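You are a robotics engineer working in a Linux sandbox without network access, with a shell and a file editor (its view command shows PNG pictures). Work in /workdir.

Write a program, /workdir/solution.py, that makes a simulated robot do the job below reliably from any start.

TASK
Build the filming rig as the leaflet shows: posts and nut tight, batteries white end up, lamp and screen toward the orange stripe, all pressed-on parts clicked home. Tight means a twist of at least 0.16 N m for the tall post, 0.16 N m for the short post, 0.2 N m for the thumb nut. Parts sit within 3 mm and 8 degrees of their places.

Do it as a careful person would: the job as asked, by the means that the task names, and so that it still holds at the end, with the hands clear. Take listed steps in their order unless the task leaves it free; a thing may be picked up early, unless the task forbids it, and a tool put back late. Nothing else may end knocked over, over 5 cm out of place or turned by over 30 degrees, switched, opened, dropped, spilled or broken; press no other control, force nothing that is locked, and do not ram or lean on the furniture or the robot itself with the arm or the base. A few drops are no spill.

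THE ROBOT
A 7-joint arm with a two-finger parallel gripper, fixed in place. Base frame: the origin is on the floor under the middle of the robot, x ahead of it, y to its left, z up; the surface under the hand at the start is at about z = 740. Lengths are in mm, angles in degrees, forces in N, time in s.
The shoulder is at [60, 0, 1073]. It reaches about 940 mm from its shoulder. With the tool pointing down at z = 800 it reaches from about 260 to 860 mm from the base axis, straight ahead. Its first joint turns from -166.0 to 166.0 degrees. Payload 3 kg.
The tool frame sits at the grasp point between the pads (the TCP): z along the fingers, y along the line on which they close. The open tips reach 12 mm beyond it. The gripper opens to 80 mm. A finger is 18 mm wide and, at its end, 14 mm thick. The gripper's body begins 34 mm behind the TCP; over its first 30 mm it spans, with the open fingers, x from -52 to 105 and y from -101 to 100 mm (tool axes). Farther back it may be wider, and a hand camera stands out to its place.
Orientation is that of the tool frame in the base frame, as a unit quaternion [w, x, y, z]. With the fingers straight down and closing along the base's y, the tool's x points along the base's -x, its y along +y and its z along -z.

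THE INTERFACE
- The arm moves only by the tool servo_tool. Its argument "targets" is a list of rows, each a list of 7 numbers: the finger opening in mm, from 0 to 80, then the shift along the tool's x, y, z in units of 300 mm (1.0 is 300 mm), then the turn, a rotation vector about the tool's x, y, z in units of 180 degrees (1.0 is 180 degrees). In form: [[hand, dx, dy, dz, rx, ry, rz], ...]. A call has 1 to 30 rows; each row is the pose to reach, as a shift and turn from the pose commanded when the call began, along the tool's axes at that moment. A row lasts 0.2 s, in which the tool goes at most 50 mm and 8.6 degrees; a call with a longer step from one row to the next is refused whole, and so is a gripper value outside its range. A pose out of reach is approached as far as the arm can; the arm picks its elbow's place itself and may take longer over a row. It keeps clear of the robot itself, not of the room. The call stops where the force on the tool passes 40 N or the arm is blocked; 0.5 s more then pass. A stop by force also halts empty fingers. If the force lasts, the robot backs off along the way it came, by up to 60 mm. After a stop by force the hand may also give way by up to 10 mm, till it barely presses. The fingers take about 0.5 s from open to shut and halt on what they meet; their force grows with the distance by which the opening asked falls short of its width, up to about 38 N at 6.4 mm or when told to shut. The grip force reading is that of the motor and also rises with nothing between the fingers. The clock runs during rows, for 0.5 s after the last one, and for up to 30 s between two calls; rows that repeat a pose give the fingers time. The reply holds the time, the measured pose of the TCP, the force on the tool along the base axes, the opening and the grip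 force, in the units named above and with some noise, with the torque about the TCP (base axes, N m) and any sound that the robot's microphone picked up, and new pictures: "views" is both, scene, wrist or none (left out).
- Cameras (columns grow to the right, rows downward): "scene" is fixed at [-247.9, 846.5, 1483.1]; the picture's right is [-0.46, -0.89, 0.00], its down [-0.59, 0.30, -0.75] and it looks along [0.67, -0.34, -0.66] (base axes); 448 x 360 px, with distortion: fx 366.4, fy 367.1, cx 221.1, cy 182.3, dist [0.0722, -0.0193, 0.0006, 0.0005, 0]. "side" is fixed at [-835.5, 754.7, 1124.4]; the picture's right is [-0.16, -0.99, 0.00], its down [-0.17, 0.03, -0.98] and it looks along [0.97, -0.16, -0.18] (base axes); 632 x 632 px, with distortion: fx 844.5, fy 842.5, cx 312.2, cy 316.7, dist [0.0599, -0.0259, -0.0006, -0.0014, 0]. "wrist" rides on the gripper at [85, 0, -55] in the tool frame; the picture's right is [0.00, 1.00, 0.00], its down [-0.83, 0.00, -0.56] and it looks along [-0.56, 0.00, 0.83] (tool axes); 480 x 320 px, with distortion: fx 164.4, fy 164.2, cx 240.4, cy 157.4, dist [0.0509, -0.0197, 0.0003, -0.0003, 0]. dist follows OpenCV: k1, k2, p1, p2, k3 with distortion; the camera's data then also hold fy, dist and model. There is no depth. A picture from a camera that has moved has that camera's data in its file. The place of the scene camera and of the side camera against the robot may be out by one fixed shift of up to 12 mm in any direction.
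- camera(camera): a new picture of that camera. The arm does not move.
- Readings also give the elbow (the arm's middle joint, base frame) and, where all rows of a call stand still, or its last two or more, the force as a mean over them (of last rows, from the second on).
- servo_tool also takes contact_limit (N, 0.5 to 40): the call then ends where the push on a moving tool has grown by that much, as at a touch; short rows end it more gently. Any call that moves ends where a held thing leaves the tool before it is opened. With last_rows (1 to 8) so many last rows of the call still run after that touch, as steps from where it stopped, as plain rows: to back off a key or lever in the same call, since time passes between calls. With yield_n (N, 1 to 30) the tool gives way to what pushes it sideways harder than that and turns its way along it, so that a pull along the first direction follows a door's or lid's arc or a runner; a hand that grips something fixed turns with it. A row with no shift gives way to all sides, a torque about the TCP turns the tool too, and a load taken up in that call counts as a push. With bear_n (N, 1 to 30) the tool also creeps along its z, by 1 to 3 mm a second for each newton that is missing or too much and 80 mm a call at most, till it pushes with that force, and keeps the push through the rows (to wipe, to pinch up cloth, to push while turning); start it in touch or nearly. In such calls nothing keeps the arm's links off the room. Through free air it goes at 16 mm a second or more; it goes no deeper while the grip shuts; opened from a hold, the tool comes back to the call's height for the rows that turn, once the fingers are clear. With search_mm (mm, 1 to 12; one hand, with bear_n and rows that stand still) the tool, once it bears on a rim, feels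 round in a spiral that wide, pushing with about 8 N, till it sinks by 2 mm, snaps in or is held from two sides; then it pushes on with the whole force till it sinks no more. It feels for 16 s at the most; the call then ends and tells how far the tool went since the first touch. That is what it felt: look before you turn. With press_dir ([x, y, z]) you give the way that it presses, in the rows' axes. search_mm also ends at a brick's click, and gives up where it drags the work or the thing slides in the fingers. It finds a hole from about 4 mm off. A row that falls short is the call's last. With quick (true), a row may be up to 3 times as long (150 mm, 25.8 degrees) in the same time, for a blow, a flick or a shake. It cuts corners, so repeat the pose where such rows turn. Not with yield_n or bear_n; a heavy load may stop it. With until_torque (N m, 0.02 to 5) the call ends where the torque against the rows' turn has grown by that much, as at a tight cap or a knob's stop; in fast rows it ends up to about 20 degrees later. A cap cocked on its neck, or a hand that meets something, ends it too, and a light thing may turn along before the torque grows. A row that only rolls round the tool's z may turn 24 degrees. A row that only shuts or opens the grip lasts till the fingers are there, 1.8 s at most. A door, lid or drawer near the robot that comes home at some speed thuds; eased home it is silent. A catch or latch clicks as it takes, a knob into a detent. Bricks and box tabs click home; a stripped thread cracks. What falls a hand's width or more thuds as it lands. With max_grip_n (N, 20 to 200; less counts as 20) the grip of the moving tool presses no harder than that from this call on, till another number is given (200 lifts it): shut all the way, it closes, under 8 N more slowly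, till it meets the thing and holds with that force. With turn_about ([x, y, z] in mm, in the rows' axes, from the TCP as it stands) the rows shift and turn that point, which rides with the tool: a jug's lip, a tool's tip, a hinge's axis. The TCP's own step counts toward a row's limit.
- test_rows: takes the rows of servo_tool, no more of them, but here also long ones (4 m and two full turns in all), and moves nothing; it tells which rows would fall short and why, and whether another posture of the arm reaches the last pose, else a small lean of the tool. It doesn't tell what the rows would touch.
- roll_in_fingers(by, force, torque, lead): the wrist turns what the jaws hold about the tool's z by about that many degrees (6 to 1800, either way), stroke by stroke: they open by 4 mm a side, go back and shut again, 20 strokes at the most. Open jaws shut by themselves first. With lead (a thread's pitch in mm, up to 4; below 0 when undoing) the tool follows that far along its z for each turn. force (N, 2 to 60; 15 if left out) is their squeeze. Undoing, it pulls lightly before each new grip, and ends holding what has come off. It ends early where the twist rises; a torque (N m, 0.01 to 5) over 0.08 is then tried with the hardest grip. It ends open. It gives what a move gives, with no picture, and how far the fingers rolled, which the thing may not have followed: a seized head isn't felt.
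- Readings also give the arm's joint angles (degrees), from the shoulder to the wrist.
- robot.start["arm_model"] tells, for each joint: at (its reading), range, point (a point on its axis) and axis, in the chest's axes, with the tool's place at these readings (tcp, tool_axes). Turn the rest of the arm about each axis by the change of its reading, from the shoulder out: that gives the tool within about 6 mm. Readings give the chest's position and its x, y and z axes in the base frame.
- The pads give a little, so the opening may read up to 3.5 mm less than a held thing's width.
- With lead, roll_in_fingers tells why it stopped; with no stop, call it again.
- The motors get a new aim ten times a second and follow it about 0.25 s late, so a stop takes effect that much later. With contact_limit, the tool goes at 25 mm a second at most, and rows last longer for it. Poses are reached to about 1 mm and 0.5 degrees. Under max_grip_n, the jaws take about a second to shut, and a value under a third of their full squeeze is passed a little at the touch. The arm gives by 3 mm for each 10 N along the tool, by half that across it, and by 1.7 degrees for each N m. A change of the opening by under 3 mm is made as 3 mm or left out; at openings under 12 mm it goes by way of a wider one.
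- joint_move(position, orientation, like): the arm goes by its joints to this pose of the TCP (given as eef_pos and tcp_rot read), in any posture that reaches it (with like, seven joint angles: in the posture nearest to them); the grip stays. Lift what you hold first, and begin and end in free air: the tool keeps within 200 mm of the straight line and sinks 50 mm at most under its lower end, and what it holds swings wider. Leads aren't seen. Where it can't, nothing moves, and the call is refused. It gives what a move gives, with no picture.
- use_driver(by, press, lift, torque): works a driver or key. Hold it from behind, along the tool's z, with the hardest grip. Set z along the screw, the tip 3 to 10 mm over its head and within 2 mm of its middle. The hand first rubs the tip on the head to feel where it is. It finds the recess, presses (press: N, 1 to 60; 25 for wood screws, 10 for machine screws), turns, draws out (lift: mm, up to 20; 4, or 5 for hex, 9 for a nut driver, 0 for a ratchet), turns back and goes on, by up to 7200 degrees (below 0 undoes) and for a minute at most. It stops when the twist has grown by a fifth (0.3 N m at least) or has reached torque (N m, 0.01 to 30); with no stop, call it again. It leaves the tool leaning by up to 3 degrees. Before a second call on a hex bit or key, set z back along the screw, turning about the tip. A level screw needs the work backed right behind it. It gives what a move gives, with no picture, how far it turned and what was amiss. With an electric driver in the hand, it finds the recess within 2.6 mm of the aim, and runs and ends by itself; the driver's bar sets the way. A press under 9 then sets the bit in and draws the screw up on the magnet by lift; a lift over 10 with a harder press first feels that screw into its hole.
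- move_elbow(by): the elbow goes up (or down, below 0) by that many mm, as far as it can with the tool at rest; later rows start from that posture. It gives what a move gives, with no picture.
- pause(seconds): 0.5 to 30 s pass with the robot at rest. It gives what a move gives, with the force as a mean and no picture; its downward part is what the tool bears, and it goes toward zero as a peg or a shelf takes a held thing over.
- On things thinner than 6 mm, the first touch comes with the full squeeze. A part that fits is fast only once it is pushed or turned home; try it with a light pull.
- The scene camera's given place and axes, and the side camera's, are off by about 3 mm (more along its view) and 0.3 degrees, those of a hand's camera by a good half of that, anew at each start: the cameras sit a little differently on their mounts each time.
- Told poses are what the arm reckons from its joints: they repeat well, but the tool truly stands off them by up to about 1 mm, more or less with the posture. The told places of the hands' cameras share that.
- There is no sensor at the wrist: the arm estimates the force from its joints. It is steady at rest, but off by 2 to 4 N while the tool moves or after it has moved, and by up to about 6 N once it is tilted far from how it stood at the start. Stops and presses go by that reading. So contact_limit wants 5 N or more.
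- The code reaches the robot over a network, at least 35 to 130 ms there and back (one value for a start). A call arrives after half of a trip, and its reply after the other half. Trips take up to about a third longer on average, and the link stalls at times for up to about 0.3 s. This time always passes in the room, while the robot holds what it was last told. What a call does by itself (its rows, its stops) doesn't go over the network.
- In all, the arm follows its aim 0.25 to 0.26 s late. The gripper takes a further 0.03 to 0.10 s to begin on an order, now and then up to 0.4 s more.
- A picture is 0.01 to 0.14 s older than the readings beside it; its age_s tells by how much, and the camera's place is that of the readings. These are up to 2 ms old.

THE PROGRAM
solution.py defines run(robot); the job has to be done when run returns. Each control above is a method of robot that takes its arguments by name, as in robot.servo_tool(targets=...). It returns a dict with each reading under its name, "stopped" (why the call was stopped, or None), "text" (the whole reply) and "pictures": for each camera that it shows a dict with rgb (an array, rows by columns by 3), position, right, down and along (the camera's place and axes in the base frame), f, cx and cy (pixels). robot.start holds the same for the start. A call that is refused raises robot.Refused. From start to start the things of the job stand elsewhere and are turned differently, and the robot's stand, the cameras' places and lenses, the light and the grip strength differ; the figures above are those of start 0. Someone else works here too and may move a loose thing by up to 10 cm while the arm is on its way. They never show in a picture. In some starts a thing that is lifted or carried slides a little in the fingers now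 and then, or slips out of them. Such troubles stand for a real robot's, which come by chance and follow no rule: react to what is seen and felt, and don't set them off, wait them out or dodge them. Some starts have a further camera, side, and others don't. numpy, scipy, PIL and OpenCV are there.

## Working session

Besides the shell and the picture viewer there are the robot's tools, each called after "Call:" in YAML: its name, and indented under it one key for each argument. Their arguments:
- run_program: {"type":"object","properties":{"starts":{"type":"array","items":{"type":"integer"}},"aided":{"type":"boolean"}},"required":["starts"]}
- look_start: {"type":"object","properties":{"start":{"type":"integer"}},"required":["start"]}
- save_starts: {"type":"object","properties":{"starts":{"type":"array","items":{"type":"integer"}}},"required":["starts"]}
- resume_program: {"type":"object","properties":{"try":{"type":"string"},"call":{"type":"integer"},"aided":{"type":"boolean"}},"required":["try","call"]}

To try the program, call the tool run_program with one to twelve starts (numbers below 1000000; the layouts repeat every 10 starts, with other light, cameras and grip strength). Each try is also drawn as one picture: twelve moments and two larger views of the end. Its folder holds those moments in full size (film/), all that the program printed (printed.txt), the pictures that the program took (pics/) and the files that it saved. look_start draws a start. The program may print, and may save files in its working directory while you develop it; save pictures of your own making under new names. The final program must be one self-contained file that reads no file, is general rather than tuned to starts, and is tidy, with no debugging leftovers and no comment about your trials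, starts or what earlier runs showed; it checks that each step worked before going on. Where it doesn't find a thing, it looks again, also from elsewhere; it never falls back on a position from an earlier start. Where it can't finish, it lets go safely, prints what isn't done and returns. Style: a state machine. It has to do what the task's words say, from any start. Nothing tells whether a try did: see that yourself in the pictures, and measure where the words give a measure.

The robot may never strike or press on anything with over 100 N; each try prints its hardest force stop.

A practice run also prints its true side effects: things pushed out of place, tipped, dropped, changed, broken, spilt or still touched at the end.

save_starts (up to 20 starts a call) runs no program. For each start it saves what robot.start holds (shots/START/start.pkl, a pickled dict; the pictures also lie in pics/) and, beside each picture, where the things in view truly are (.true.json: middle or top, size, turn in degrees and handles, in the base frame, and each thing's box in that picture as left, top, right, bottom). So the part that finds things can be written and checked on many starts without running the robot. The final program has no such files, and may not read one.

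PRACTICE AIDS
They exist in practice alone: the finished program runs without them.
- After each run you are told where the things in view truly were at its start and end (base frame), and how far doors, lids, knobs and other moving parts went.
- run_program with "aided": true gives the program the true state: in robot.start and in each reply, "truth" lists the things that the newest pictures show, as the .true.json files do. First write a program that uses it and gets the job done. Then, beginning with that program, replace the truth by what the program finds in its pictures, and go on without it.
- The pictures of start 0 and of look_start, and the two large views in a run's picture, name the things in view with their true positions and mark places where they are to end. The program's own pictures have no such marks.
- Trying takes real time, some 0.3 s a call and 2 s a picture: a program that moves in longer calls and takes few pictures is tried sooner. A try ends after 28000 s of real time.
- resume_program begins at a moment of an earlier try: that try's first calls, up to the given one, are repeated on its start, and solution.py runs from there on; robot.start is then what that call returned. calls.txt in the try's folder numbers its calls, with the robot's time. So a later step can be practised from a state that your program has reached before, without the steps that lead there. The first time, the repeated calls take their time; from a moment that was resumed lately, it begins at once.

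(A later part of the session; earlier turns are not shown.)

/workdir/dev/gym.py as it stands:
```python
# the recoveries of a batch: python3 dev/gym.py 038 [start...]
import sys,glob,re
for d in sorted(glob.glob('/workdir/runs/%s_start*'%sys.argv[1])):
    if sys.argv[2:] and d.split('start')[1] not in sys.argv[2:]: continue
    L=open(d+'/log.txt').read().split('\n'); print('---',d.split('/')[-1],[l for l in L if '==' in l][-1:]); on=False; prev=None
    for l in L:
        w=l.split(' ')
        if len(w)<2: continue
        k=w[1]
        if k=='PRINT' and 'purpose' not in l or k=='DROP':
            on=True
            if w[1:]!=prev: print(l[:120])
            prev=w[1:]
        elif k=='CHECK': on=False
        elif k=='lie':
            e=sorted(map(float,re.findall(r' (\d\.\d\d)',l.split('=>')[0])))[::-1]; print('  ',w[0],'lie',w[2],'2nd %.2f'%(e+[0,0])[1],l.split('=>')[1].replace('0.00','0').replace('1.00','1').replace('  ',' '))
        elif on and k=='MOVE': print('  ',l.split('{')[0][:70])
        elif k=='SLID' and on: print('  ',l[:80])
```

```bash
cd /workdir; cat src/i_builder.py
```

```text
# ---------------------------------------------------------------- the job

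MOST_MOVES = 12  # toward any one part
MOST_TROUBLES = 6  # with any one part
SAG = 20  # the room under a carried part, in case it has slid down in the fingers
SEATING, TIGHTENING, TIGHT = 0.22, 0.36, 0.25  # the twists that find a thread's seat, tighten it and prove it (N m)


class State(Enum):
    SURVEY = auto()
    PLAN = auto()
    APPROACH = auto()
    GRIP = auto()
    SLIDE = auto()
    NUDGE = auto()
    CARRY = auto()
    SET_DOWN = auto()
    ALIGN = auto()
    INSERT = auto()
    PRESS = auto()
    RELEASE = auto()
    SCREW = auto()
    CHECK = auto()
    RECOVER = auto()
    PUT_BACK = auto()
    GIVE_UP_HOLD = auto()
    FINISH = auto()
    DONE = auto()


class Builder:
    """The state machine. Each state is the method of its name, which gives the next state or raises Trouble."""

    def __init__(self, robot):
        self.arm = Arm(robot)
        self.bench = Bench(self.arm.shoulder)
        self.pilot = Pilot(self.arm, self.bench)
        self.finder = Finder(self.arm, self.bench, self.pilot)
        self.planner = Planner(self.arm, self.bench)
        self.done = []
        self.given_up = set()  # missing things that are looked for again only when they are needed
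        self.moves, self.troubles = Counter(), Counter()
        self.move = None
        self.origin = None  # where the held part came from, and what carried it there

    @property
    def part(self):
        """The part whose turn it is."""
        return next((name for name in STEPS if name not in self.done), "block")

    def run(self, state=State.SURVEY):
        while state is not State.DONE:
            try:
                entering(self, state)  #dev
                state = getattr(self, state.name.lower())()
            except Exception as trouble:
                report(trouble)  #dev
                print(f"{self.part}, {state.name.lower()}: {trouble}")
                self.troubles[self.part] += 1
                self.planner.failed += [self.move] if self.move else []
                state = State.DONE if state is State.FINISH else State.RECOVER

    def survey(self):
        self.finder.survey()
        return State.PLAN

    def plan(self):
        bench, planner = self.bench, self.planner
        self.move = None
        needed = {"plate", "leaflet", self.part}
        if set(bench.missing) - self.given_up or needed - set(bench.places):
            self.finder.hunt()
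            self.given_up = set(bench.missing)
        if needed - set(bench.places):
            raise Trouble("not found: " + ", ".join(bench.missing))
        if self.part in STEPS:
            self.move = planner.toward_mounting(self.part)
        elif SHAPES["block"].travel(bench.places["block"], planner.home("block")) > 30:
            self.move = planner.best(planner.pushes())
        else:
            return State.FINISH
        self.moves[self.part] += 1
        if not self.move or self.moves[self.part] > MOST_MOVES:
            raise Trouble("no way to go on was found")
        log("MOVE", self.move.kind.name, self.move.name, self.move.grip.point, "lean %.0f" % np.linalg.norm(attitude(self.move.grasp)[1]), {k: round(float(v)) for k, v in self.move.costs.items() if v > 2})  #dev
        return State.APPROACH

    def approach(self):
        """Comes to the thing and makes sure that it, and all else in sight, still stands where it did."""
        move, bench, finder = self.move, self.bench, self.finder
        if move.name in IN_SLOTS and move.name in bench.bases:
            views = finder.views_of(move.name)
            if finder.refit(bench.root(move.name), views, 2):
                finder.refit(move.name, views, 18)
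        before, root = bench.places[move.name], bench.root(move.name)
        self.pilot.travel(backed(before @ move.grasp, HOVER), move.grip.opening)
        view = finder.look()
        astray = set(finder.vanished(view))
        if not finder.refit(root, [view]) or SHAPES[move.name].travel(before, bench.places[move.name]) > 10:
            astray.add(root)
        elif move.name in IN_SLOTS:
            finder.refit(move.name, [view], 3)
        for name in astray:
            finder.locate(name)
        if astray and self.moves[self.part] > MOST_MOVES / 3:
            self.planner.failed.append(move)
        return State.PLAN if astray else State.GRIP

    def grip(self):
        arm, move = self.arm, self.move
        tool = self.bench.places[move.name] @ move.grasp
        arm.settle(backed(tool, HOVER - 6))
        if arm.creep(tool, 4) > 3:
            raise Trouble(f"the fingers met something on their way to the {move.name}")
        if move.kind is Kind.NUDGE:
            return State.NUDGE
        if move.kind is not Kind.PUSH:
            arm.shut(move.grip.force)
            log("gripped", arm.width, (inverse(tool) @ arm.tool)[:3, 3].round(1), arm.force.round())  #dev
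            if not move.grip.fits(arm.width):
                raise Trouble(f"the fingers did not get the {move.name}")
        return State.SLIDE if move.kind in (Kind.DRAG, Kind.PUSH) else State.CARRY

    def slide(self):
        """Draws or pushes a thing over the table, and looks where it came to stand."""
        arm, bench, move = self.arm, self.bench, self.move
        place, start = bench.places[move.name], arm.tool
        lift = 2.0 if move.name in STEPS else 0.0
        stopped = arm.follow([raised(arm.aim, lift), *line(raised(arm.aim, lift), raised(move.goal @ move.grasp, lift), 6, 2)])
        log("slid", stopped, arm.force.round(), arm.width)  #dev
        shift = (arm.tool[:3, 3] - start[:3, 3]) * (1, 1, 0)
        arm.follow([raised(arm.aim if move.kind is Kind.PUSH else arm.tool, -lift)])
        if move.kind is Kind.DRAG:
            reached = dragged(place, move.grasp[:3, 3], shift, self.planner.handles(move.name)[1])[-1]
        else:
            reached = shifted(move.goal, place[:3, 3] + shift - move.goal[:3, 3])
        bench.move(move.name, reached @ inverse(place))
        self.let_go()
        self.finder.locate(move.name)
        self.planner.drawn[move.name] = self.planner.drawn[move.name] @ inverse(place) @ bench.places.get(move.name, reached)
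        return State.PLAN

    def nudge(self):
        """Presses the fingertips on a part, draws it along, and looks how it has come to lie."""
        arm, move = self.arm, self.move
        shift = (move.goal - self.bench.places[move.name])[:3, 3]
        arm.creep(raised(arm.aim, -11), 1.5)
        arm.follow(line(arm.aim, raised(shifted(arm.aim, shift), -1.5), 4), contact_limit=14)
        self.rise(HOVER)
        self.finder.examine(move.name, move.goal)
        return State.PLAN

    def carry(self):
        arm, bench, move = self.arm, self.bench, self.move
        place = bench.places[move.name]
        slip = (inverse(place @ move.grasp) @ arm.tool)[:3, 3] * (1, 0, 1)
        self.origin = place, bench.bases.get(move.name)
        self.pilot.load = move.name, shifted(inverse(move.grasp), -slip)
        bench.forget(move.name)
        self.rise(30)
        self.check_hold()
        self.pilot.travel(self.tool_for(self.hover))
        self.check_hold()
        return State.ALIGN if move.kind is Kind.MOUNT else State.SET_DOWN

    @property
    def hover(self):
        """The place over its goal at which a carried part is looked at."""
        move, step = self.move, STEPS[self.move.name]
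        return self.beside(move.goal, 0, -step.shy, step.entry + SAG) if move.kind is Kind.MOUNT else raised(move.goal, SAG)

    def beside(self, place, *shift):
        """The place, shifted along the plate's axes."""
        return shifted(place, self.bench.places["plate"][:3, :3] @ shift)

    def tool_for(self, place):
        return place @ inverse(self.pilot.load[1])

    def check_hold(self):
        if not self.move.grip.fits(self.arm.width):
            log("LOST", self.move.name, self.arm.width, self.arm.tool[:3, 3].round(), self.arm.reading.get("heard"))  #dev
            raise Trouble(f"the {self.move.name} left the fingers")

    def rise(self, height):
        self.arm.fly([self.arm.within_reach(tool) for tool in line(self.arm.aim, raised(self.arm.aim, height), 5)])

    def let_go(self):
        self.arm.hold(1, self.move.grip.opening)
        self.pilot.load = None
        self.arm.fly([self.arm.within_reach(tool) for tool in line(self.arm.aim, backed(self.arm.aim, HOVER), 10)])

    def lower(self, place, pecks=()):
        """Lowers the held part to a place, feeling for the way in if need be; tells whether it got there."""
        arm, goal = self.arm, self.tool_for(place)

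        def sinks():
            arm.creep(raised(arm.aim, min(goal[2, 3] - arm.aim[2, 3], 0)), 2.5)
            log("lowered", (inverse(place) @ arm.tool @ self.pilot.load[1])[:3, 3].round(1), arm.force.round())  #dev
            self.check_hold()
            return arm.tool[2, 3] - goal[2, 3] < 5.5

        if sinks():
            return True
        for peck in pecks:
            arm.follow([raised(arm.tool, 2.5)])
            arm.follow([self.tool_for(self.beside(place, *peck, arm.aim[2, 3] - goal[2, 3]))] * 2)
            if sinks():
                return True
        for width in () if pecks else (3, 5):
            arm.search(width)
            if sinks():
                return True
        return False

    def set_down(self):
        name, goal = self.move.name, self.move.goal
        self.finder.follow_slide(self.finder.look())
        self.arm.settle(self.tool_for(raised(goal, SAG - 4)))
        self.arm.creep(self.tool_for(raised(goal, -0.5 if self.move.kind is Kind.PARK else -3)), 1.5)
        self.check_hold()
        self.arm.follow([raised(self.arm.tool, 0.5)])
        self.bench.put(name, goal)
        self.let_go()
        if self.move.kind is Kind.TURN:
            self.finder.examine(name, goal)
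        return State.PLAN

    def align(self):
        """Over its seat, finds how the part lies in the fingers and where its base stands."""
        bench, move = self.bench, self.move
        base, view = STEPS[move.name].base, self.finder.look()
        self.finder.follow_slide(view)
        before = bench.places[base]
        if not self.finder.refit("plate", [view], 2):
            raise Trouble("the rig is not where it was")
        if base not in ROUND and base != "plate":
            self.finder.refit(base, [view], 0.7)
        move.goal = bench.places[base] @ inverse(before) @ move.goal
        return State.INSERT

    def insert(self):
        arm, move, step = self.arm, self.move, STEPS[self.move.name]
        for shy in sorted({step.shy, 0}, reverse=True):
            arm.settle(self.tool_for(self.beside(move.goal, 0, -shy, step.entry + 3)))
        if not self.lower(raised(move.goal, step.rest - 1), step.pecks):
            raise Trouble(f"the {move.name} did not go in")
        if move.name == "phone":
            error = (self.tool_for(move.goal) - arm.tool)[:3, 3] @ self.bench.places["plate"][:3, 0]
            arm.follow([self.beside(arm.aim, error, 0, 0)] * 2)
        return State.PRESS if step.joint == "snap" else State.RELEASE

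    def press(self):
        """Presses the part home; where it does not click, presses again a little to each side."""
        arm, snaps, seated = self.arm, self.arm.snaps, self.tool_for(self.move.goal)
        sunk = raised(arm.aim, seated[2, 3] - arm.aim[2, 3])
        for spot in (sunk, seated, *(shifted(seated, 1.6 * direction(side)) for side in range(0, 360, 60))):
            arm.follow(line(arm.aim, raised(spot, arm.aim[2, 3] - spot[2, 3]), 1))
            for depth in np.arange(3, 18, 2.0):
                arm.follow(line(arm.aim, raised(spot, -depth), 2))
                if arm.snaps > snaps or arm.force[2] > 26:
                    break
            log("pressed", depth, (inverse(self.move.goal) @ arm.tool @ self.pilot.load[1])[:3, 3].round(1), arm.force.round(), arm.reading.get("heard"))  #dev
            arm.follow([raised(arm.aim, arm.tool[2, 3] - arm.aim[2, 3])])
            if arm.snaps > snaps:
                return State.RELEASE
            arm.follow([raised(arm.aim, 1.5)])
        raise Trouble(f"the {self.move.name} did not click")

    def release(self):
        name, step = self.move.name, STEPS[self.move.name]
        self.bench.put(name, self.bench.seat(name), step.base)
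        if step.joint == "screw":
            self.arm.hold(1, self.move.grip.opening)
            self.pilot.load = None
            return State.SCREW
        self.let_go()
        return State.CHECK

    def screw(self):
        """Winds the part down stroke by stroke, until it stands up to a firm twist."""
        arm, name, step = self.arm, self.move.name, STEPS[self.move.name]
        grip, (heading, arc) = step.grips[0], self.planner.screwing_arc(name)
        point, turned, tight = apply(self.bench.seat(name), grip.point), 0, False
        if arm.tool[2, 2] > -0.998 or not 0 <= (heading - attitude(arm.tool)[0]) % 360 <= arc:
            self.let_go()
            self.pilot.travel(tool_at(point + HOVER * Z, heading), grip.opening)
            arm.settle(tool_at(point + HOVER * Z, heading))
            if arm.creep(tool_at(point + step.rest * Z, heading)) > 3:
                raise Trouble(f"the fingers met something on their way to the {name}")

        def stroke(degrees, force, torque):
            height = max(step.rest - turned * LEAD / 360, 0.5)
            arm.fly(arm.sweep(arm.aim, tool_at(point + height * Z, heading)), grip.opening)
            rose = arm.wind(min(degrees, arc), force, torque)
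            log("wound", round(turned), torque, arm.reading["fingers rolled"], rose) if rose or force > 30 else 0  #dev
            return rose

        while not tight:
            if turned > 360 * (step.rest + 4) / LEAD:
                raise Trouble(f"the {name} does not get tight")
            seated = stroke(arc, 30, SEATING)
            turned += arm.reading["fingers rolled"] + 20 * seated
            if seated or turned > 360 * (step.rest + 1) / LEAD:
                stroke(50, 60, TIGHTENING)
                stroke(50, 60, TIGHTENING)
                tight = stroke(30, 60, TIGHT)
        self.let_go()
        return State.CHECK

    def check(self):
        """Looks whether the part sits in its seat."""
        bench, name = self.bench, self.move.name
        views = self.finder.views_of(name)
        self.finder.refit("plate", views, 2)
        seat = bench.seat(name)
        starts = [(x, 0, 0, 0, 0, 0) for x in ((0, -7, 7, -14, 14) if name == "phone" else (0,))]
        fit = best_fit([(SHAPES[name], seat)], views, seat, (1.5, 1.5, 3, 0, 0, 0 if name in ROUND else 4),
                       bench.others([name]), starts, (5, 3, 2, 1.5))
        log("CHECK", name, told(fit, seat, seat), off(name, fit.motion @ seat))  #dev
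        error = inverse(seat) @ fit.motion @ seat
        if fit.evidence < FAINT:
            bench.mislay(name, seat[:3, 3])
            raise Trouble(f"the {name} is not in its seat")
        if STEPS[name].joint == "slot" and (error[2, 3] > 4 or name == "phone" and abs(error[0, 3]) > 2):
            bench.put(name, fit.motion @ seat, STEPS[name].base)
            raise Trouble(f"the {name} sits off its place")
        if name not in ROUND:
            bench.put(name, seat @ upright(*error[:2, 3], 0, yaw_of(error)), STEPS[name].base)
        self.done.append(name)
        return State.PLAN

    def recover(self):
        """After a trouble: tries a held part again or puts it back; else frees the hand and looks anew."""
        arm, bench, move, troubles = self.arm, self.bench, self.move, self.troubles[self.part]
        arm.aim = arm.tool
        if troubles > MOST_TROUBLES + 2 * bool(self.pilot.load):
            return State.FINISH
        if self.pilot.load and not move.grip.fits(arm.width):
            return State.GIVE_UP_HOLD
        if self.pilot.load and (troubles % 2 == 0 or troubles > MOST_TROUBLES or move.kind is not Kind.MOUNT):
            return State.PUT_BACK
        if self.pilot.load:
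            self.rise(SAG)
            self.pilot.travel(self.tool_for(self.hover))
            return State.ALIGN
        if "plate" not in bench.places and not self.done:
            return State.SURVEY
        if move:
            self.let_go()
        name = move.name if move else self.part
        for carrier in {"plate", bench.root(name)} & set(bench.places) - set(STEPS):
            self.finder.locate(carrier)
        if name in STEPS and name in bench.places:
            self.finder.examine(name, bench.places[name])
        return State.PLAN

    def put_back(self):
        """Returns the held part to where it came from, so that it can be taken anew."""
        name, (place, base) = self.move.name, self.origin
        entry = 18 if base == "block" else STEPS[name].entry if base else 0
        self.rise(SAG)
        self.pilot.travel(self.tool_for(raised(place, entry + SAG)))
        self.finder.follow_slide(self.finder.look())
        self.arm.creep(self.tool_for(raised(place, entry + 5 if base else -3)))
        if base:
            self.lower(raised(place, -0.5))
        self.arm.follow([raised(self.arm.tool, 0.5)])
        self.bench.put(name, place, base)
        self.let_go()
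        self.finder.locate("plate")
        self.finder.examine(name, place)
        return State.FINISH if self.troubles[self.part] > MOST_TROUBLES else State.PLAN

    def give_up_hold(self):
        """Frees the hand of a part that has slipped; one that is still caught somehow is first set down."""
        arm, name = self.arm, self.move.name
        if arm.width > 2:
            tool = self.tool_for(self.origin[0])
            if np.hypot(*(arm.tool - tool)[:2, 3]) > 5:
                self.pilot.travel(raised(tool, 70))
            arm.creep(tool)
        here = apply(arm.tool @ self.pilot.load[1], SHAPES[name].middle)
        back = self.origin[0][:3, 3] - here
        self.bench.mislay(name, here + unit(back) * min(np.linalg.norm(back) / 2, 60))
        self.let_go()
        self.rise(max(self.bench.table + 140 - arm.aim[2, 3], 1))
        return State.FINISH if self.troubles[self.part] > MOST_TROUBLES else State.PLAN

    def finish(self):
        """Tells how the job ended, sets down what the hand still holds and takes the hand clear."""
        arm, left = self.arm, [name for name in STEPS if name not in self.done]
        print("Not done: " + ", ".join(left) if left else "The rig is built.")
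        if self.pilot.load:
            arm.creep(raised(arm.aim, self.bench.table - arm.aim[2, 3]))
        if self.move:
            self.let_go()
        self.rise(max(self.bench.table + 300 - arm.aim[2, 3], 1))
        return State.DONE


def run(robot):
    Builder(robot).run()
```

```bash
cd /workdir; cat src/h_planner.py
```

```text
# ---------------------------------------------------------------- planning

HOVER = 34  # how far back from a grasp the hand takes its last look
BLOCKED = 25  # the cost of having to move a loose part out of the way first
LEANS = (0, 8, -8, 15, -15, 22, -22, 30, -30)
FAR_LEANS = (*LEANS, 38, -38, 46, -46, 54, -54)
WORK_SPOTS = [(*LAMP_STUD, 60), (*MIC_STUD, 40), (0, 30, 85)]  # where the hand must stand upright over the plate


class Kind(Enum):
    MOUNT = "mount"
    PARK = "set aside"
    TURN = "turn upright"
    DRAG = "draw nearer"
    PUSH = "push back"
    NUDGE = "draw into the open"


@dataclass
class Move:
    kind: Kind
    name: str
    grip: Grip
    grasp: np.ndarray  # the tool in the thing's frame
    goal: np.ndarray
    costs: Counter  # by cause; a thing in the way is named

    @property
    def cost(self):
        return self.costs.total()

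    def resembles(self, other):
        return (self.kind, self.name) == (other.kind, other.name) and np.allclose(self.grasp, other.grasp, atol=0.3)


def dragged(place, handle, shift, radius):
    """The places of a thing that swings freely behind the handle it is drawn by; radius is that of its footing."""
    places, count = [], int(np.linalg.norm(shift) / 15) + 2
    for _ in range(count):
        arm, step = (apply(place, handle) - place[:3, 3]) * (1, 1, 0), shift / count
        spin = np.degrees(np.cross(arm, step)[2] / (radius ** 2 + arm @ arm))
        place = upright(*(place[:3, 3] + step + arm - turn(Z, spin) @ arm), yaw_of(place) + spin)
        places.append(place)
    return places


def sample(items, count):
    """At most count of the items, chosen at random."""
    return [items[k] for k in np.random.default_rng().permutation(len(items))[:count]]


def turns_left(name, place):
    """How often a part that lies like this must be turned before it stands."""
    x, y, z = place[2, :3]
    direct = any(grip.across in (None, "x" if abs(y) > abs(x) else "y") for grip in TURNING_GRIPS[name])
    return 0 if z > 0.85 else 1 if z > -0.3 and direct else 2


@lru_cache(None)
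def landings(name, heading=0):
    """The poses in which a part can be let go on a table at height 0, each with the rest that it then falls into.

    A round part is taken to have its line at that heading level.
    """
    shape, found = SHAPES[name], []
    spins = (-heading, 180 - heading) if name in ROUND else (0,)
    for rest, spin in itertools.product(rests(name)[name in IN_SLOTS:], spins):
        size = np.ptp(apply(rest, shape.corners), axis=0)
        steepest = 0.45 * np.degrees(np.arctan(size[:2].min() / size[2]))
        tilts = [axis * tilt for axis in (X, Y) for tilt in (-16, -8, 8, 16) if abs(tilt) < steepest]
        found += [(shape.laid(turn(tilt, 1) @ rest[:3, :3] @ turn(Z, spin)), rest) for tilt in (0 * X, *tilts)]
    return found


class Planner:
    """Chooses how to take each thing and where to put it, within reach and clear of all else."""

    def __init__(self, arm, bench):
        self.arm, self.bench = arm, bench
        self.failed = []  # moves that ended in trouble
        self.drawn = {name: np.eye(4) for name in LOOSE}  # how far each thing has been slid, in its own frame

    def home(self, name):
        """Where a thing would stand if the robot had not slid it."""
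        return self.bench.places[name] @ inverse(self.drawn[name])

    def is_loose(self, name):
        return name in STEPS and name not in self.bench.bases

    def crowding(self, gaps, margin):
        return Counter({name: max(margin + 5 - gap, 0) if gap >= margin else BLOCKED if self.is_loose(name) else np.inf
                        for name, gap in gaps.items()})

    def handling(self, name, place, grip, grasp, ignore=()):
        """The costs of having the hand at a thing: of coming to it, gripping it and rising."""
        tool = place @ grasp
        spare = self.arm.spare_reach(tool)
        if spare < 6:
            return Counter(reach=np.inf)
        approach = [backed(tool, length) for length in (0, HOVER / 2, HOVER)]
        gaps = self.bench.hand_gaps(approach + [raised(tool, 20), raised(tool, 45)], grip.opening, [name, *ignore])
        gaps["itself"] = gap_between(hand_shape(round(grip.opening)), approach, SHAPES[name], place)
        costs = self.crowding(gaps, 1.2)
        if np.inf not in costs.values():
            costs |= self.crowding(self.bench.gaps(WRIST, [pose(self.arm.wrist(tool))]), 0)
            costs |= self.crowding(self.bench.hand_gaps([tool], grip.width, [name, *ignore]), 1.2)
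        return costs + Counter(reach=(30 - spare) / 5, lean=np.linalg.norm(attitude(tool)[1]) / 6,
                               roll=abs(self.arm.roll(tool)) / 120)

    def transfers(self, kind, name, goals, leans):
        """The ways to pick up a part and bring it to one of the goals."""
        place, step = self.bench.places[name], STEPS[name]
        above = step.rest if kind is Kind.MOUNT and step.joint != "snap" else 0
        for (rank, grip), lean in itertools.product(enumerate(step.grips), leans):
            grasps = grip.grasps([lean])
            picks = [(self.handling(name, place, grip, grasp), grasp) for grasp in grasps]
            picks = sorted((pick for pick in picks if pick[0].total() < np.inf), key=lambda p: p[0].total())
            for (costs, grasp), goal in itertools.product(picks[:1] if name in ROUND else picks, goals):
                for spun in [goal @ other @ inverse(grasp) for other in grasps] if name in ROUND else [goal]:
                    yield Move(kind, name, grip, grasp, spun,
                               costs + self.handling(name, raised(spun, above), grip, grasp) + Counter(grip=2 * rank))

    def mounts(self, name):
        seat = self.bench.seat(name)
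        return self.transfers(Kind.MOUNT, name, [seat, seat @ upright(yaw=180)] if name in REVERSIBLE else [seat], LEANS)

    def free_spots(self, name, size, avoid=(), margin=0):
        """Points with bare table for size round them, and for margin more toward the points to avoid; nearest first."""
        bench, here = self.bench, self.bench.places[name][:3, 3]
        spots = np.array([(*(self.arm.shoulder + direction(self.arm.bearing(here) + side) * radius)[:2], bench.table)
                          for radius in range(480, 750, 20) for side in np.arange(-50, 50, 2.5)])
        ring = np.array([direction(angle) * (size + 12) * share for angle in range(0, 360, 30) for share in (0, 0.5, 1)])
        taken = []
        for spot in sorted(spots, key=lambda spot: np.linalg.norm(spot - here)):
            if (all(np.hypot(*np.subtract(spot, point)[:2]) > margin + size for point in avoid)
                    and all(np.linalg.norm(spot - other) > 50 for other in taken) and bench.is_bare(spot + ring).all()
                    and self.room_at(spot, name) > size + NEAR):
                taken.append(spot)
                yield spot

    def room_at(self, spot, name):
        """How far other things than this one are from a spot on the table."""
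        return min(shape.gap(apply(inverse(place), spot + np.outer((10, 60), Z))).min() for shape, place in self.bench.others([name]))

    def parkings(self, name, avoid=(), margin=0):
        """The ways to set a part down on bare table near at hand, at least margin from the points to avoid."""
        if not self.bench.stands(name):
            return self.turnings(name, avoid, margin)
        place, shape = self.bench.places[name], SHAPES[name]
        spots = self.free_spots(name, np.hypot(*np.maximum(-shape.low, shape.high)[:2]), avoid, margin)
        goals = (upright(*spot, yaw_of(place) + self.arm.bearing(spot) - self.arm.bearing(place[:3, 3])) for spot in spots)
        return self.transfers(Kind.PARK, name, [*itertools.islice((g for g in goals if distance(g, place) > 50), 2)], FAR_LEANS)

    def fallen_holds(self, name):
        """The grips and grasps, from all sides, that keep the hand above what a fallen part lies on."""
        place = self.bench.places[name]
        floor = max((apply(place, SHAPES[name].cloud)[:, 2]).min(), self.bench.table) + 2.4
        for grip in TURNING_GRIPS[name]:
            grasps = np.array(grip.grasps(np.arange(0, 360, 7.5)))
            slants, descents = np.abs((place @ grasps)[:, 2, 1]), -(place @ grasps)[:, 2, 2]
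            usable = (slants < min(slants.min() + 0.02, 0.45)) & (descents > 0.25)
            for grasp, descent in zip(grasps[usable], descents[usable]):
                least = max(floor - lowest(hand_shape(round(grip.opening)), place @ grasp), 0) / descent
                for short in [short for short, limit in ((least, 12), (least + 5, 9)) if short < limit]:
                    lever = np.linalg.norm(grip.point - SHAPES[name].middle)
                    yield grip, backed(grasp, short), Counter(grip=short / 3 + lever / 15)

    def turnings(self, name, avoid=(), margin=0):
        """The ways to pick up a fallen part and set it down upright, or at least nearer to that."""
        place, holds, options = self.bench.places[name], list(self.fallen_holds(name)), []
        for grip, grasp, costs in sample(holds, 500):
            for landing, rest in landings(name, round(angle_of(grasp[:3, 1])) if name in ROUND else 0):
                tool = landing @ grasp
                if abs(tool[2, 1]) < 0.05 and tool[2, 2] < -0.25 and lowest(hand_shape(round(grip.opening)), tool) > 2:
                    tilt = np.degrees(np.linalg.norm(landing[2, :3] - rest[2, :3]))
                    strain = 8 * (1 + tool[2, 2]) ** 2 + 8 * (1 + (place @ grasp)[2, 2]) ** 2
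                    options.append((grip, grasp, landing, costs + Counter(turns=35 * turns_left(name, rest), tilt=tilt / 3, strain=strain)))
        picks = []
        for _, alike in itertools.groupby(sorted(options, key=lambda o: o[3].total()), lambda o: o[3]["turns"]):
            picks += sorted(((grip, grasp, landing, costs + self.handling(name, place, grip, grasp))
                             for grip, grasp, landing, costs in sample(list(alike), 200)), key=lambda o: o[3].total())[:5]
        spots = itertools.islice(self.free_spots(name, SHAPES[name].radius, avoid, margin), 25)
        spots = sorted(spots, key=lambda spot: max(self.arm.radius(spot) - 580, 0) / 3 - min(self.room_at(spot, name), 140))[:3]
        for grip, grasp, landing, costs in sorted(picks, key=lambda o: o[3].total())[:10]:
            for spot, yaw in itertools.product(spots, range(0, 360, 30)) if costs.total() < np.inf else ():
                goal = upright(*spot, yaw) @ shifted(landing, -apply(landing, SHAPES[name].middle) * (1, 1, 0))
                askew = 20 * (1 + direction(self.arm.bearing(spot)) @ goal[:3, 2]) * (name == "filter")
                yield Move(Kind.TURN, name, grip, grasp, goal,
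                           costs + self.handling(name, goal, grip, grasp) + Counter(askew=askew))

    def fallen_mounts(self, name):
        """The ways to bring a fallen part that cannot stand on the table straight to its seat."""
        place, seat = self.bench.places[name], self.bench.seat(name)
        goals = [seat, seat @ upright(yaw=180)] if name in REVERSIBLE else [seat]
        for (grip, grasp, costs), goal in itertools.product(self.fallen_holds(name), goals):
            if grasp[2, 2] < -0.4:
                yield Move(Kind.MOUNT, name, grip, grasp, goal,
                           costs + self.handling(name, place, grip, grasp) + self.handling(name, goal, grip, grasp))

    def nudges(self, name):
        """The ways to draw a part that cannot be gripped into the open, with the shut fingers pressed on it."""
        bench, place, shape = self.bench, self.bench.places[name], SHAPES[name]
        top, holds = bench.surface(apply(place, shape.middles[:1]))[0], []
        for roll, lean in itertools.product(range(-90, 181, 15), (0, 20, -20, 40, -40, 55, -55)):
            tool = tool_at(top, self.arm.bearing(top) + roll, lean)
            corners = apply(tool, hand_shape(0).corners)
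            grasp = inverse(place) @ shifted(tool, top + 5 * Z - corners[corners[:, 2] < corners[:, 2].min() + 0.1].mean(0))
            holds.append((self.handling(name, place, FINGERTIPS, grasp), grasp))
        holds = sorted((hold for hold in holds if hold[0].total() < np.inf), key=lambda hold: hold[0].total())[:8]

        def cramp(spot):
            return max(self.arm.radius(spot) - 650, 0) / 2 + max(90 - self.room_at((*spot[:2], bench.table), name), 0)

        for side, length in itertools.product(range(0, 360, 20), (30, 60, 90)):
            shift = direction(side) * length
            way = line(place, shifted(place, shift), 10)
            rubs = min(bench.gaps(shape, [raised(at, 3) for at in way], [name]).values())
            rolls = np.linalg.norm(np.cross(place[:3, 2], direction(side))) * (name in ROUND)
            if cramp(top + shift) < cramp(top) - 10 and rubs > -1:
                for costs, grasp in holds:
                    gaps = bench.hand_gaps([at @ grasp for at in way], 0, [name])
                    yield Move(Kind.NUDGE, name, FINGERTIPS, grasp, way[-1], costs + self.crowding(gaps, 3)
                               + Counter(cramp=cramp(top + shift), way=length / 10, rolls=20 * rolls))

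    def spare_reach(self, name, place):
        """How well the work on a thing, or on what it carries, would lie within reach if it stood at place."""
        if name == "plate":
            return min(map(self.arm.spare_upright, apply(place, WORK_SPOTS)))
        if name == "block":
            return min(self.spare_reach(item, place @ IN_BLOCK[item]) for item in self.bench.group(name)[1:])
        return self.arm.spare_upright(apply(place, STEPS[name].grips[0].point))

    def handles(self, name):
        """The grips to draw a thing by, each with the part that it takes; and the radius of the thing's footing."""
        if name == "plate":
            return [(post, STEPS[post].grips[0]) if self.bench.bases.get(post) == name else (name, grip)
                    for post, grip in STUD_GRIPS.items()], 130
        if name == "block":
            return [(item, STEPS[item].grips[0]) for item in self.bench.group(name)[1:] if item not in IN_SLOTS], 75
        return [(name, grip) for grip in NEAR_GRIPS.get(name, ())], 1e3

    def drags(self, name):
        """The ways to draw a thing over the table till it lies within reach."""
        bench, place, group = self.bench, self.bench.places[name], self.bench.group(name)
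        handles, footing = self.handles(name)
        lack = 26 - self.spare_reach(name, place)
        for part, grip in handles:
            holds = [(self.handling(part, bench.places[part], grip, grasp), bench.places[part] @ grasp)
                     for grasp in grip.grasps(FAR_LEANS if part == name else LEANS)]
            holds = sorted((hold for hold in holds if hold[0].total() < np.inf), key=lambda h: h[0].total())
            for (costs, tool), side in itertools.product(holds[:3], range(-60, 61, 10)):
                handle, heading = apply(inverse(place), tool[:3, 3]), direction(self.arm.bearing(tool[:3, 3]) + 180 + side)
                ways = [(dragged(place, handle, heading * length, footing), length) for length in range(15, 230, 10)]
                way, length = min(ways, key=lambda pair: self.shortfall(name, pair[0][-1]) + pair[1] / 30)
                if self.shortfall(name, way[-1]) < 0.7 * lack:
                    tools = line(tool, shifted(tool, heading * length), 20)
                    yield Move(Kind.DRAG, name, grip, inverse(place) @ tool, shifted(place, heading * length),
                               costs + self.crowding(bench.hand_gaps(tools, grip.opening, group), 2.5)
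                               + self.crowding(bench.gaps(SHAPES[name], way[1:], group), 5)
                               + Counter(way=(length / 30) ** 2, lack=self.shortfall(name, way[-1]),
                                         spin=abs(wrap(yaw_of(way[-1]) - yaw_of(place))) / 1.5))

    def shortfall(self, name, place):
        astray = distance(place, self.home(name)) - 44 if name == "plate" else 0
        return max(26 - self.spare_reach(name, place), 0) + max(astray, 0) / 2

    def pushes(self):
        place, home = self.bench.places["block"], self.home("block")
        way = line(place, home, 20)
        for grip in PUSH_GRIPS:
            for grasp in (tool_at(grip.point, heading, lean) for heading, lean in ((90, 0), (90, 15), (90, 30), (270, 0), (270, -20))):
                yield Move(Kind.PUSH, "block", grip, grasp, home,
                           self.handling("block", place, grip, grasp) + self.handling("block", home, grip, grasp)
                           + self.crowding(self.bench.hand_gaps([at @ grasp for at in way], grip.opening, ["block"]), 2.5))

    def best(self, moves, depth=2):
        """The cheapest of the moves, or the move that clears its way; None if there is none."""
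        moves = sorted((move for move in moves if move.cost < np.inf),
                       key=lambda move: move.cost + 6 * sum(move.resembles(other) for other in self.failed))
        tried = Counter()
        for move in moves:
            blocker = next((name for name, cost in move.costs.items() if cost >= BLOCKED and name in self.bench.places), None)
            if not blocker:
                return move
            tried[blocker] += 1
            if depth and tried[blocker] <= 2:
                place = self.bench.places[move.name]
                way = line(place, move.goal, 20) if move.kind in (Kind.DRAG, Kind.PUSH) else [move.goal]
                avoid = [at[:3, 3] for at in (place, *way)]
                clearing = self.aside(blocker, avoid, SHAPES[move.name].radius + 50, depth - 1)
                if clearing:
                    return clearing
        return None

    def aside(self, name, avoid=(), margin=0, depth=2):
        """The move that sets a loose part down elsewhere, or first draws it near enough for that."""
        move = self.best(self.parkings(name, avoid, margin), depth)
        return self.best(self.drags(name), depth) if not move and self.bench.stands(name) else move

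    def toward_mounting(self, name):
        """The next move that brings the part nearer to its place on the rig."""
        for carrier in {"plate", self.bench.root(name)} - {name}:
            if self.spare_reach(carrier, self.bench.places[carrier]) < 13:
                move = self.best(self.drags(carrier))
                if move:
                    return move
        if not self.bench.stands(name):
            return (name in IN_SLOTS and self.best(self.fallen_mounts(name))
                    or self.best(self.turnings(name)) or self.best(self.nudges(name)))
        move = self.best(self.mounts(name))
        if move and move.kind is Kind.MOUNT:
            for other in self.hemmed_in(move):
                return self.best(self.parkings(other, [move.goal[:3, 3]], 150)) or move
        if not move and self.is_loose(name):
            move = self.aside(name)
        return move

    def can_take(self, name):
        return any(self.handling(name, self.bench.places[name], grip, grasp).total() < np.inf
                   for grip in STEPS[name].grips for grasp in grip.grasps(LEANS))

    def hemmed_in(self, move):
        """The loose parts that can be taken now, but no longer once the move is made."""
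        future = Planner(self.arm, copy.copy(self.bench))
        future.bench.places = {**self.bench.places, move.name: move.goal}
        future.bench.bases = {**self.bench.bases, move.name: STEPS[move.name].base}
        return [name for name, place in future.bench.places.items() if future.is_loose(name)
                and distance(place, move.goal) < 220 and not future.can_take(name) and self.can_take(name)]

    def screwing_arc(self, name):
        """The heading at which to begin a stroke, and how far the hand can turn from there."""
        grip = STEPS[name].grips[0]
        point, rolls = apply(self.bench.seat(name), grip.point), np.arange(ROLL_RANGE[1], ROLL_RANGE[0], -3)
        headings = self.arm.bearing(point) + rolls
        free = [min(self.bench.hand_gaps([tool_at(point, heading)], grip.opening, [name]).values()) > 2.5
                for heading in headings]
        runs = [[heading for heading, _ in run] for clear, run in itertools.groupby(zip(headings, free), lambda p: p[1]) if clear]
        run = max(runs, key=len, default=[0])
        if run[0] - run[-1] < 18:
            raise Trouble(f"there is no room to turn the {name}")
        spare = max(run[0] - run[-1] - 150, 0) / 2
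        return run[0] - spare, run[0] - run[-1] - 2 * spare
```

```bash
cd /workdir; cat src/b_parts.py; export OMP_NUM_THREADS=1 OPENBLAS_NUM_THREADS=1; python3 dev/gym.py 046 122 | cut -c1-220 | tail -80
```

```text
# ---------------------------------------------------------------- the parts
# A part's frame lies at the middle of its foot; its front (stripe, screen, lip) faces -y.

UP, UNDER, FRONT = (0, 0, 1), (0, 0, -1), (0, -1, 0)
PLATE_TOP = 11.2
BOSS, LAMP_STUD, MIC_STUD = (0, -21.5), (-135, 10.5), (135, 10.5)

SCREEN = ((139, (3, 67.5)), ((50.3, 69.5), (3, 67.5)), ((-20.3, 11.7), (22, 52)), ((22, 36.7), (19, 46)))  # its panels
BATTERY = Shape(rod(14, (0, 36), "green"), rod(14, (36, 49), "white"), spacing=2)
SHAPES = {
    "plate": Shape(box(329.2, (-52.6, 59.8), (3, PLATE_TOP)), box(329, (-59.8, -52.6), (3, PLATE_TOP), "orange"),
                   rod(6.3, (PLATE_TOP, 23.4), "steel", LAMP_STUD), rod(6.3, (PLATE_TOP, 23.4), "steel", MIC_STUD),
                   box(12, (-27.5, -15.5), (PLATE_TOP, 21.7), "steel"), rod(6.3, (21.7, 33), "steel", BOSS)),
    "leaflet": Shape(box(423, (0, 3), (0, 305), "paper"), spacing=8),
    "block": Shape(box(170, 130, (0, 23.8), "wood"), box(168, 4, (23.8, 23.8), "any", UP),
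                   box(168, (43.3, 52.7), (23.8, 23.8), "any", UP), rod(15.2, (23.8, 23.8), "any", (-60, -45), UP),
                   rod(15.2, (23.8, 23.8), "any", (-10, -45), UP)),
    "lamp": Shape(box(83.7, (-15.9, 24), (0, 75.2)), box(69.6, (-23.6, -15.9), (0, 8.5)),
                  box((34.8, 41.85), (-23.6, -15.9), (0, 75)), box((-41.85, -34.8), (-23.6, -15.9), (0, 75)),
                  box(69.4, (-15.9, -15.9), (8.8, 71), "white", FRONT),
                  rod(15.2, (75.2, 75.2), at=(16, 8), facing=UP), rod(15.2, (75.2, 75.2), at=(-16, 8), facing=UP)),
    "cradle": Shape(box(44, (-35.4, 36), (0, 12.2)), box(44, (28.7, 36), (12.2, 83.8)),
                    box(43.6, (15, 19), (12.2, 23.2), "orange"), rod(5.8, (83.8, 95.3), "steel", (0, 32.3)),
                    box(13.4, (-25.7, -12.3), (12.2, 12.2), facing=UP)),
    "nut": Shape(rod(24.7, (0, 17.2), "gold"), rod(23, (17.2, 18.2), "gold"), rod(6.5, (0, 0), "any", facing=UNDER),
                 spacing=2),
    "short post": Shape(rod(26.2, (0, 31.5), "red"), rod(24.4, (31.5, 34.8), "red"), rod(11.8, (34.8, 47.8), "any"),
                        spacing=2),
    "holder": Shape(rod(31.8, (0, 45.1), "white"), rod(23.3, (45.1, 45.1), "any", facing=UP), spacing=2),
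    "cover": Shape(box(59.5, 23.4, (0, 18.4), "any"), box(59.5, 23.4, (18.4, 19), "grey"), spacing=2),
    "windscreen": Shape(rod(38, (0, 38.5)), rod(27, (38.5, 43.5)), spacing=2),
    "clamp": Shape(box(35.7, 27.8, (8.3, 22.2)), box(35.6, (-13.8, -9.3), (0, 8.3), "orange"),
                   box(35.7, (9.8, 13.9), (0, 8.3)), rod(7.4, (22.2, 22.2), at=(0, 5.1), facing=UP), spacing=2),
    "tall post": Shape(rod(26.2, (0, 56.5), "any"), rod(24.4, (56.5, 59.8), "steel"), rod(11.8, (59.8, 72.8), "steel"),
                       spacing=2),
    "left battery": BATTERY,
    "right battery": BATTERY,
    "filter": Shape(box(76, 3.2, (0, 68), "amber"), box(25.5, 3.2, (68, 73.4), "amber"),
                    box(25.5, 12, (73.4, 88), "amber")),
    "phone": Shape(box(146, 8.2, (0, 70.5), "teal"), *(box(x, (-4.1, -4.1), z, "any", FRONT) for x, z in SCREEN)),
    "microphone": Shape(rod(19.8, (0, 72), "any"), rod(16, (72, 94)), rod(10, (94, 98.2)), spacing=2),
}
ROUND = {name for name, shape in SHAPES.items() if shape.round.all()}
LEANING = pose((0, 0, 4), turn(X, -30))  # how the leaflet stands
IN_BLOCK = {"left battery": upright(-60, -45, 6), "right battery": upright(-10, -45, 6),
            "microphone": upright(50, -45, 6), "filter": upright(0, 0, 6), "phone": upright(0, 48, 6)}
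IN_SLOTS = ("filter", "phone")  # these can slide along their slots in the block
REVERSIBLE = ("filter", "cover")  # these fit either way round
LOOSE = [name for name in SHAPES if name not in IN_BLOCK]  # what stands on the table at first


def rests(name):
    """The poses in which a part can lie on a table at height 0, upright first."""
    tumbles = {"cradle": (128.5, 270), "filter": (86.5, 273.5), "phone": (90, 270)}.get(name, (90, 180, 270))
    rotations = [turn(X, angle) for angle in (0, *tumbles)] + [turn(Y, 90), turn(Y, 270)]
    return [SHAPES[name].laid(rotation) for rotation in rotations[:3 if name in (*ROUND, *IN_SLOTS) else None]]


def leanings(name, rest):
    """The poses in which a part lies about like this, but with one side up on something low."""
    return [SHAPES[name].laid(turn(axis, tilt) @ rest[:3, :3])
            for axis in ((X,) if name in ROUND else (X, Y)) for tilt in (-15, 15)]


@dataclass(frozen=True)
class Grip:
    """Where the pads go, the width between them, and the axis along which they close (None: any level one)."""
    point: tuple
    width: float
    across: str = None
    force: float = 200
    squash: float = 3.5
    clearance: float = 13

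    @property
    def opening(self):
        return min(self.width + self.clearance, 80)

    def fits(self, width):
        return self.width - self.squash < width < self.width + 2.5

    def grasps(self, leans):
        """Poses of the tool in the part's frame."""
        headings = {None: range(0, 360, 15), "x": (90, 270), "y": (0, 180), "z": (0, 180)}[self.across]
        frame = pose(self.point, turn(X, 90 * (self.across == "z")))
        return [frame @ tool_at((0, 0, 0), heading, lean) for heading in headings for lean in leans]


def grips_at(width, across=None, x=(0,), y=(0,), z=(0,), **softness):
    return [Grip(point, width, across, **softness) for point in itertools.product(x, y, z)]


@dataclass(frozen=True)
class Step:
    """How a part joins its base. Heights count from its seat: it meets the base at entry and sinks freely to rest."""
    base: str
    seat: tuple
    joint: str
    entry: float
    rest: float
    grips: tuple
    shy: float = 0  # keeps the part this far in front of its base on the way down to the entry
    pecks: tuple = ()  # where to try a part that would jam if it were rubbed round to find its way in


BATTERY_GRIPS = (Grip((0, 0, 49), 14),)
STEPS = {  # in the leaflet's order
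    "tall post": Step("plate", (*LAMP_STUD, PLATE_TOP), "screw", 12.2, 4, (Grip((0, 0, 47), 25.6),)),
    "short post": Step("plate", (*MIC_STUD, PLATE_TOP), "screw", 12.2, 4, (Grip((0, 0, 23), 25.6),)),
    "cradle": Step("plate", (0, -2.5, PLATE_TOP), "slot", 22, 0,
                   (Grip((0, 32.3, 72), 44, "x"), Grip((0, 32.3, 73), 7.3, "y"))),
    "nut": Step("plate", (*BOSS, 23.3), "screw", 9.8, 6, (Grip((0, 0, 15.5), 24.7), Grip((0, 0, 17.5), 24.7))),
    "lamp": Step("tall post", (0, -4.3, 59.5), "snap", 13.5, 3, (Grip((0, 4.3, 56), 39.9, "y"),)),
    "holder": Step("short post", (0, 0, 34.5), "snap", 13, 6, (Grip((0, 0, 32), 31.8),)),
    "left battery": Step("lamp", (-16, 8, 37), "slot", 38, 3.5, BATTERY_GRIPS),
    "right battery": Step("lamp", (16, 8, 37), "slot", 38, 3.5, BATTERY_GRIPS),
    "filter": Step("lamp", (0, -17.6, 6), "slot", 63, 0, (Grip((0, 0, 84), 25.5, "x"), Grip((0, 0, 84), 12, "y")),
                   shy=2.5, pecks=((0, 1), (1, 0.6), (-1, 0.6), (2, 0.6), (-2, 0.6), (0, 2))),
    "cover": Step("lamp", (0, 8, 75.3), "snap", 11, 2, (Grip((0, 0, 15), 59.5, "x"), Grip((0, 0, 17.5), 59.5, "x"),
                                                        Grip((0, 0, 17.5), 23.4, "y"))),
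    "phone": Step("cradle", (0, 24, 12), "slot", 11.5, 0, (Grip((-37, 0, 59), 8.2, "y"), Grip((37, 0, 59), 8.2, "y")),
                  shy=4, pecks=((0, 1), (0, 2), (0, -1))),
    "microphone": Step("holder", (0, 0, 19), "slot", 26, 0, (Grip((0, 0, 86), 16),)),
    "windscreen": Step("microphone", (0, 0, 72), "snap", 26, 2, (Grip((0, 0, 29), 38, force=20, squash=18),)),
    "clamp": Step("cradle", (0, 27.1, 76.3), "snap", 11, 3, (Grip((0, 0, 17), 27.8, "y"), Grip((0, 3.5, 21), 35.7, "x"))),
}
STUD_GRIPS = {"tall post": Grip((*LAMP_STUD, 28), 6.3), "short post": Grip((*MIC_STUD, 28), 6.3)}
NEAR_GRIPS = {"lamp": [Grip((x, -32.5, z), 7, "x") for x in (-38.3, 38.3) for z in (40, 55)],
              "cradle": [Grip((0, y, 18), 44, "x") for y in (0, -22)]}  # to draw a part by that is too far to lift
PUSH_GRIPS = [Grip((x, -82, 19), width, "x") for x, width in ((0, 67), (20, 50), (-20, 50))]
FINGERTIPS = Grip((0, 0, 0), 0, clearance=0)
TURNING_GRIPS = {  # to take a fallen part by, from any side
    "tall post": grips_at(25.6, z=(15, 30, 45)) + grips_at(72.8, "z", z=(36.4,)),
    "short post": grips_at(25.6, z=(8, 16, 24)) + grips_at(47.8, "z", z=(23.9,)),
    "cradle": (grips_at(44, "x", y=(32.3,), z=(10, 45, 72)) + grips_at(44, "x", y=(-25, 0), z=(6,))
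               + grips_at(7.3, "y", x=(-12, 12), y=(32.3,), z=(55, 72))
               + grips_at(12.2, "z", x=(-14, 14), y=(-26,), z=(6.1,))),
    "nut": grips_at(24.7, z=(5, 9, 13)) + grips_at(18.2, "z", z=(9.1,)),
    "lamp": (grips_at(47.6, "y", x=(-38, 38), y=(0.2,), z=(14, 38, 61))
             + grips_at(75.2, "z", x=(-30, 0, 30), y=(-6, 4, 14), z=(37.6,))),
    "holder": grips_at(31.8, z=(10, 22, 35)) + grips_at(45.1, "z", z=(22.5,)),
    "left battery": grips_at(14, z=(5, 15, 25, 35, 44)) + grips_at(49, "z", z=(24.5,)),
    "right battery": grips_at(14, z=(5, 15, 25, 35, 44)) + grips_at(49, "z", z=(24.5,)),
    "filter": grips_at(25.5, "x", z=(81,)),
    "cover": (grips_at(59.5, "x", y=(-6, 0, 6), z=(5, 13)) + grips_at(23.4, "y", x=(-20, 0, 20), z=(5, 13))
              + grips_at(19, "z", x=(-22, 22), z=(9.5,))),
    "phone": grips_at(8.2, "y", x=(-58, -37, 37, 58), z=(59,)),
    "microphone": grips_at(19.8, z=(15, 45, 62)) + grips_at(16, z=(85,)),
    "windscreen": grips_at(38, z=(10, 20, 30), force=20, squash=18),
    "clamp": grips_at(35.7, "x", y=(-8, 0, 8), z=(12, 18)) + grips_at(27.8, "y", x=(-11, 0, 11), z=(6, 16)),
}
--- 046_start122 ['#823 == FINISH cover real 1847s sim 2345']
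#275 DROP cover row 1 foot 35 w 0.0
   #284 lie cover 2nd 0.41  0.53 up(-0 -1 -0) at(288 827 752) ERR(-1.5 -2.7 3.3 y1.5 t180/90)
   #290 lie cover 2nd 0.27  0.27 up(-0 0 1) at(289 830 750) ERR(0.2 -0.4 1.1 y-0.2 t180/0)
   #290 MOVE PARK cover (0, 0, 17.5) lean 38 
   #307 MOVE DRAG lamp (-38.3, -32.5, 55) lean 46 
   #323 MOVE MOUNT lamp (0, 4.3, 56) lean 0 
#425 DROP right battery row 7 foot 148 w 0.0
   #437 lie right 2nd 0.55  0.57 up(0 1 0) at(488 533 759) ERR(0.8 -0.9 0.8 t90/90)
   #445 lie right 2nd 0.62  0.66 up(0 1 0) at(488 533 759) ERR(0.6 -0.7 0.8 t90/90)
   #445 MOVE TURN right battery (0, 0, 44) lean 60 
   #472 lie right 2nd 0.06  0.44 up(0 -0 1) at(455 271 765) ERR(0.2 -0.0 1.1)
   #472 MOVE MOUNT right battery (0, 0, 49) lean 0 
#508 DROP filter row 7 foot 185 w 0.0
   #520 lie filter 2nd 0.00  0.01 up(0 -0 1) at(463 549 808) ERR(-297.6 284.4 64.0 y42.7 t86/0)
   #528 lie filter 2nd 0.01  0.01 up(0.50 0.86 0.07) at(461 556 774) ERR(-300.3 291.4 29.5 y-49.8 t86/86)
   #534 lie filter 2nd 0.01  0.01 up(-0 0.08 1) at(677 394 791) block ERR(-83.9 129.1 46.5 y74.0 t86/4)
   #538 lie filter 2nd 0.01  0.01 up(0.24 0.19 0.95) at(587 694 791) ERR(-174.4 429.1 46.6 y27.7 t86/18)
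   #546 lie filter 2nd 0.00  0 up(-0 -0 1) at(615 299 785) ERR(-146.5 34.4 40.6 y-58.6 t86/0)
   #554 lie filter 2nd 0.78  0.80 up(0 1 0.06) at(762 265 745) ERR(0.7 -0.3 0.9 y0.5 t86/86)
   #562 lie filter 2nd 0.72  0.73 up(0 1 0.06) at(761 265 745) ERR(0.4 -0.2 0.9 y0.3 t86/86)
   #562 MOVE TURN filter (0, 0, 81) lean 90 
   #589 lie filter 2nd 0.78  0.78 up(0 1 0.06) at(621 33 745) ERR(0.8 -0.1 0.9 y0.0 t86/86)
   #589 MOVE MOUNT filter (0, 0, 81) lean 60 
#644 PRINT cover, insert: the cover did not go in
   #678 lie cover 2nd 0.23  0.23 up(-0 -0 1) at(136 735 750) 
   #678 MOVE MOUNT cover (0, 0, 17.5) lean 0 
   #733 lie cover 2nd 0.24  0.24 up(-0 -0 1) at(137 734 750) ERR(0.9 0.1 1.1 y-0.2 t180/0)
   #733 MOVE MOUNT cover (0, 0, 15) lean 0 
   #780 lie cover 2nd 0.22  0.23 up(-0 -0 1) at(137 734 750) ERR(0.3 -0.9 1.1 y-0.2 t180/0)
   #780 MOVE MOUNT cover (0, 0, 15) lean 0 
   #823 lie cover 2nd 0.24  0.24 up(0 0 1) at(137 735 750) ERR(1.1 -0.1 1.1 y-0.3 t180/0)
#823 PRINT Not done: cover, phone, microphone, windscreen, clamp
```

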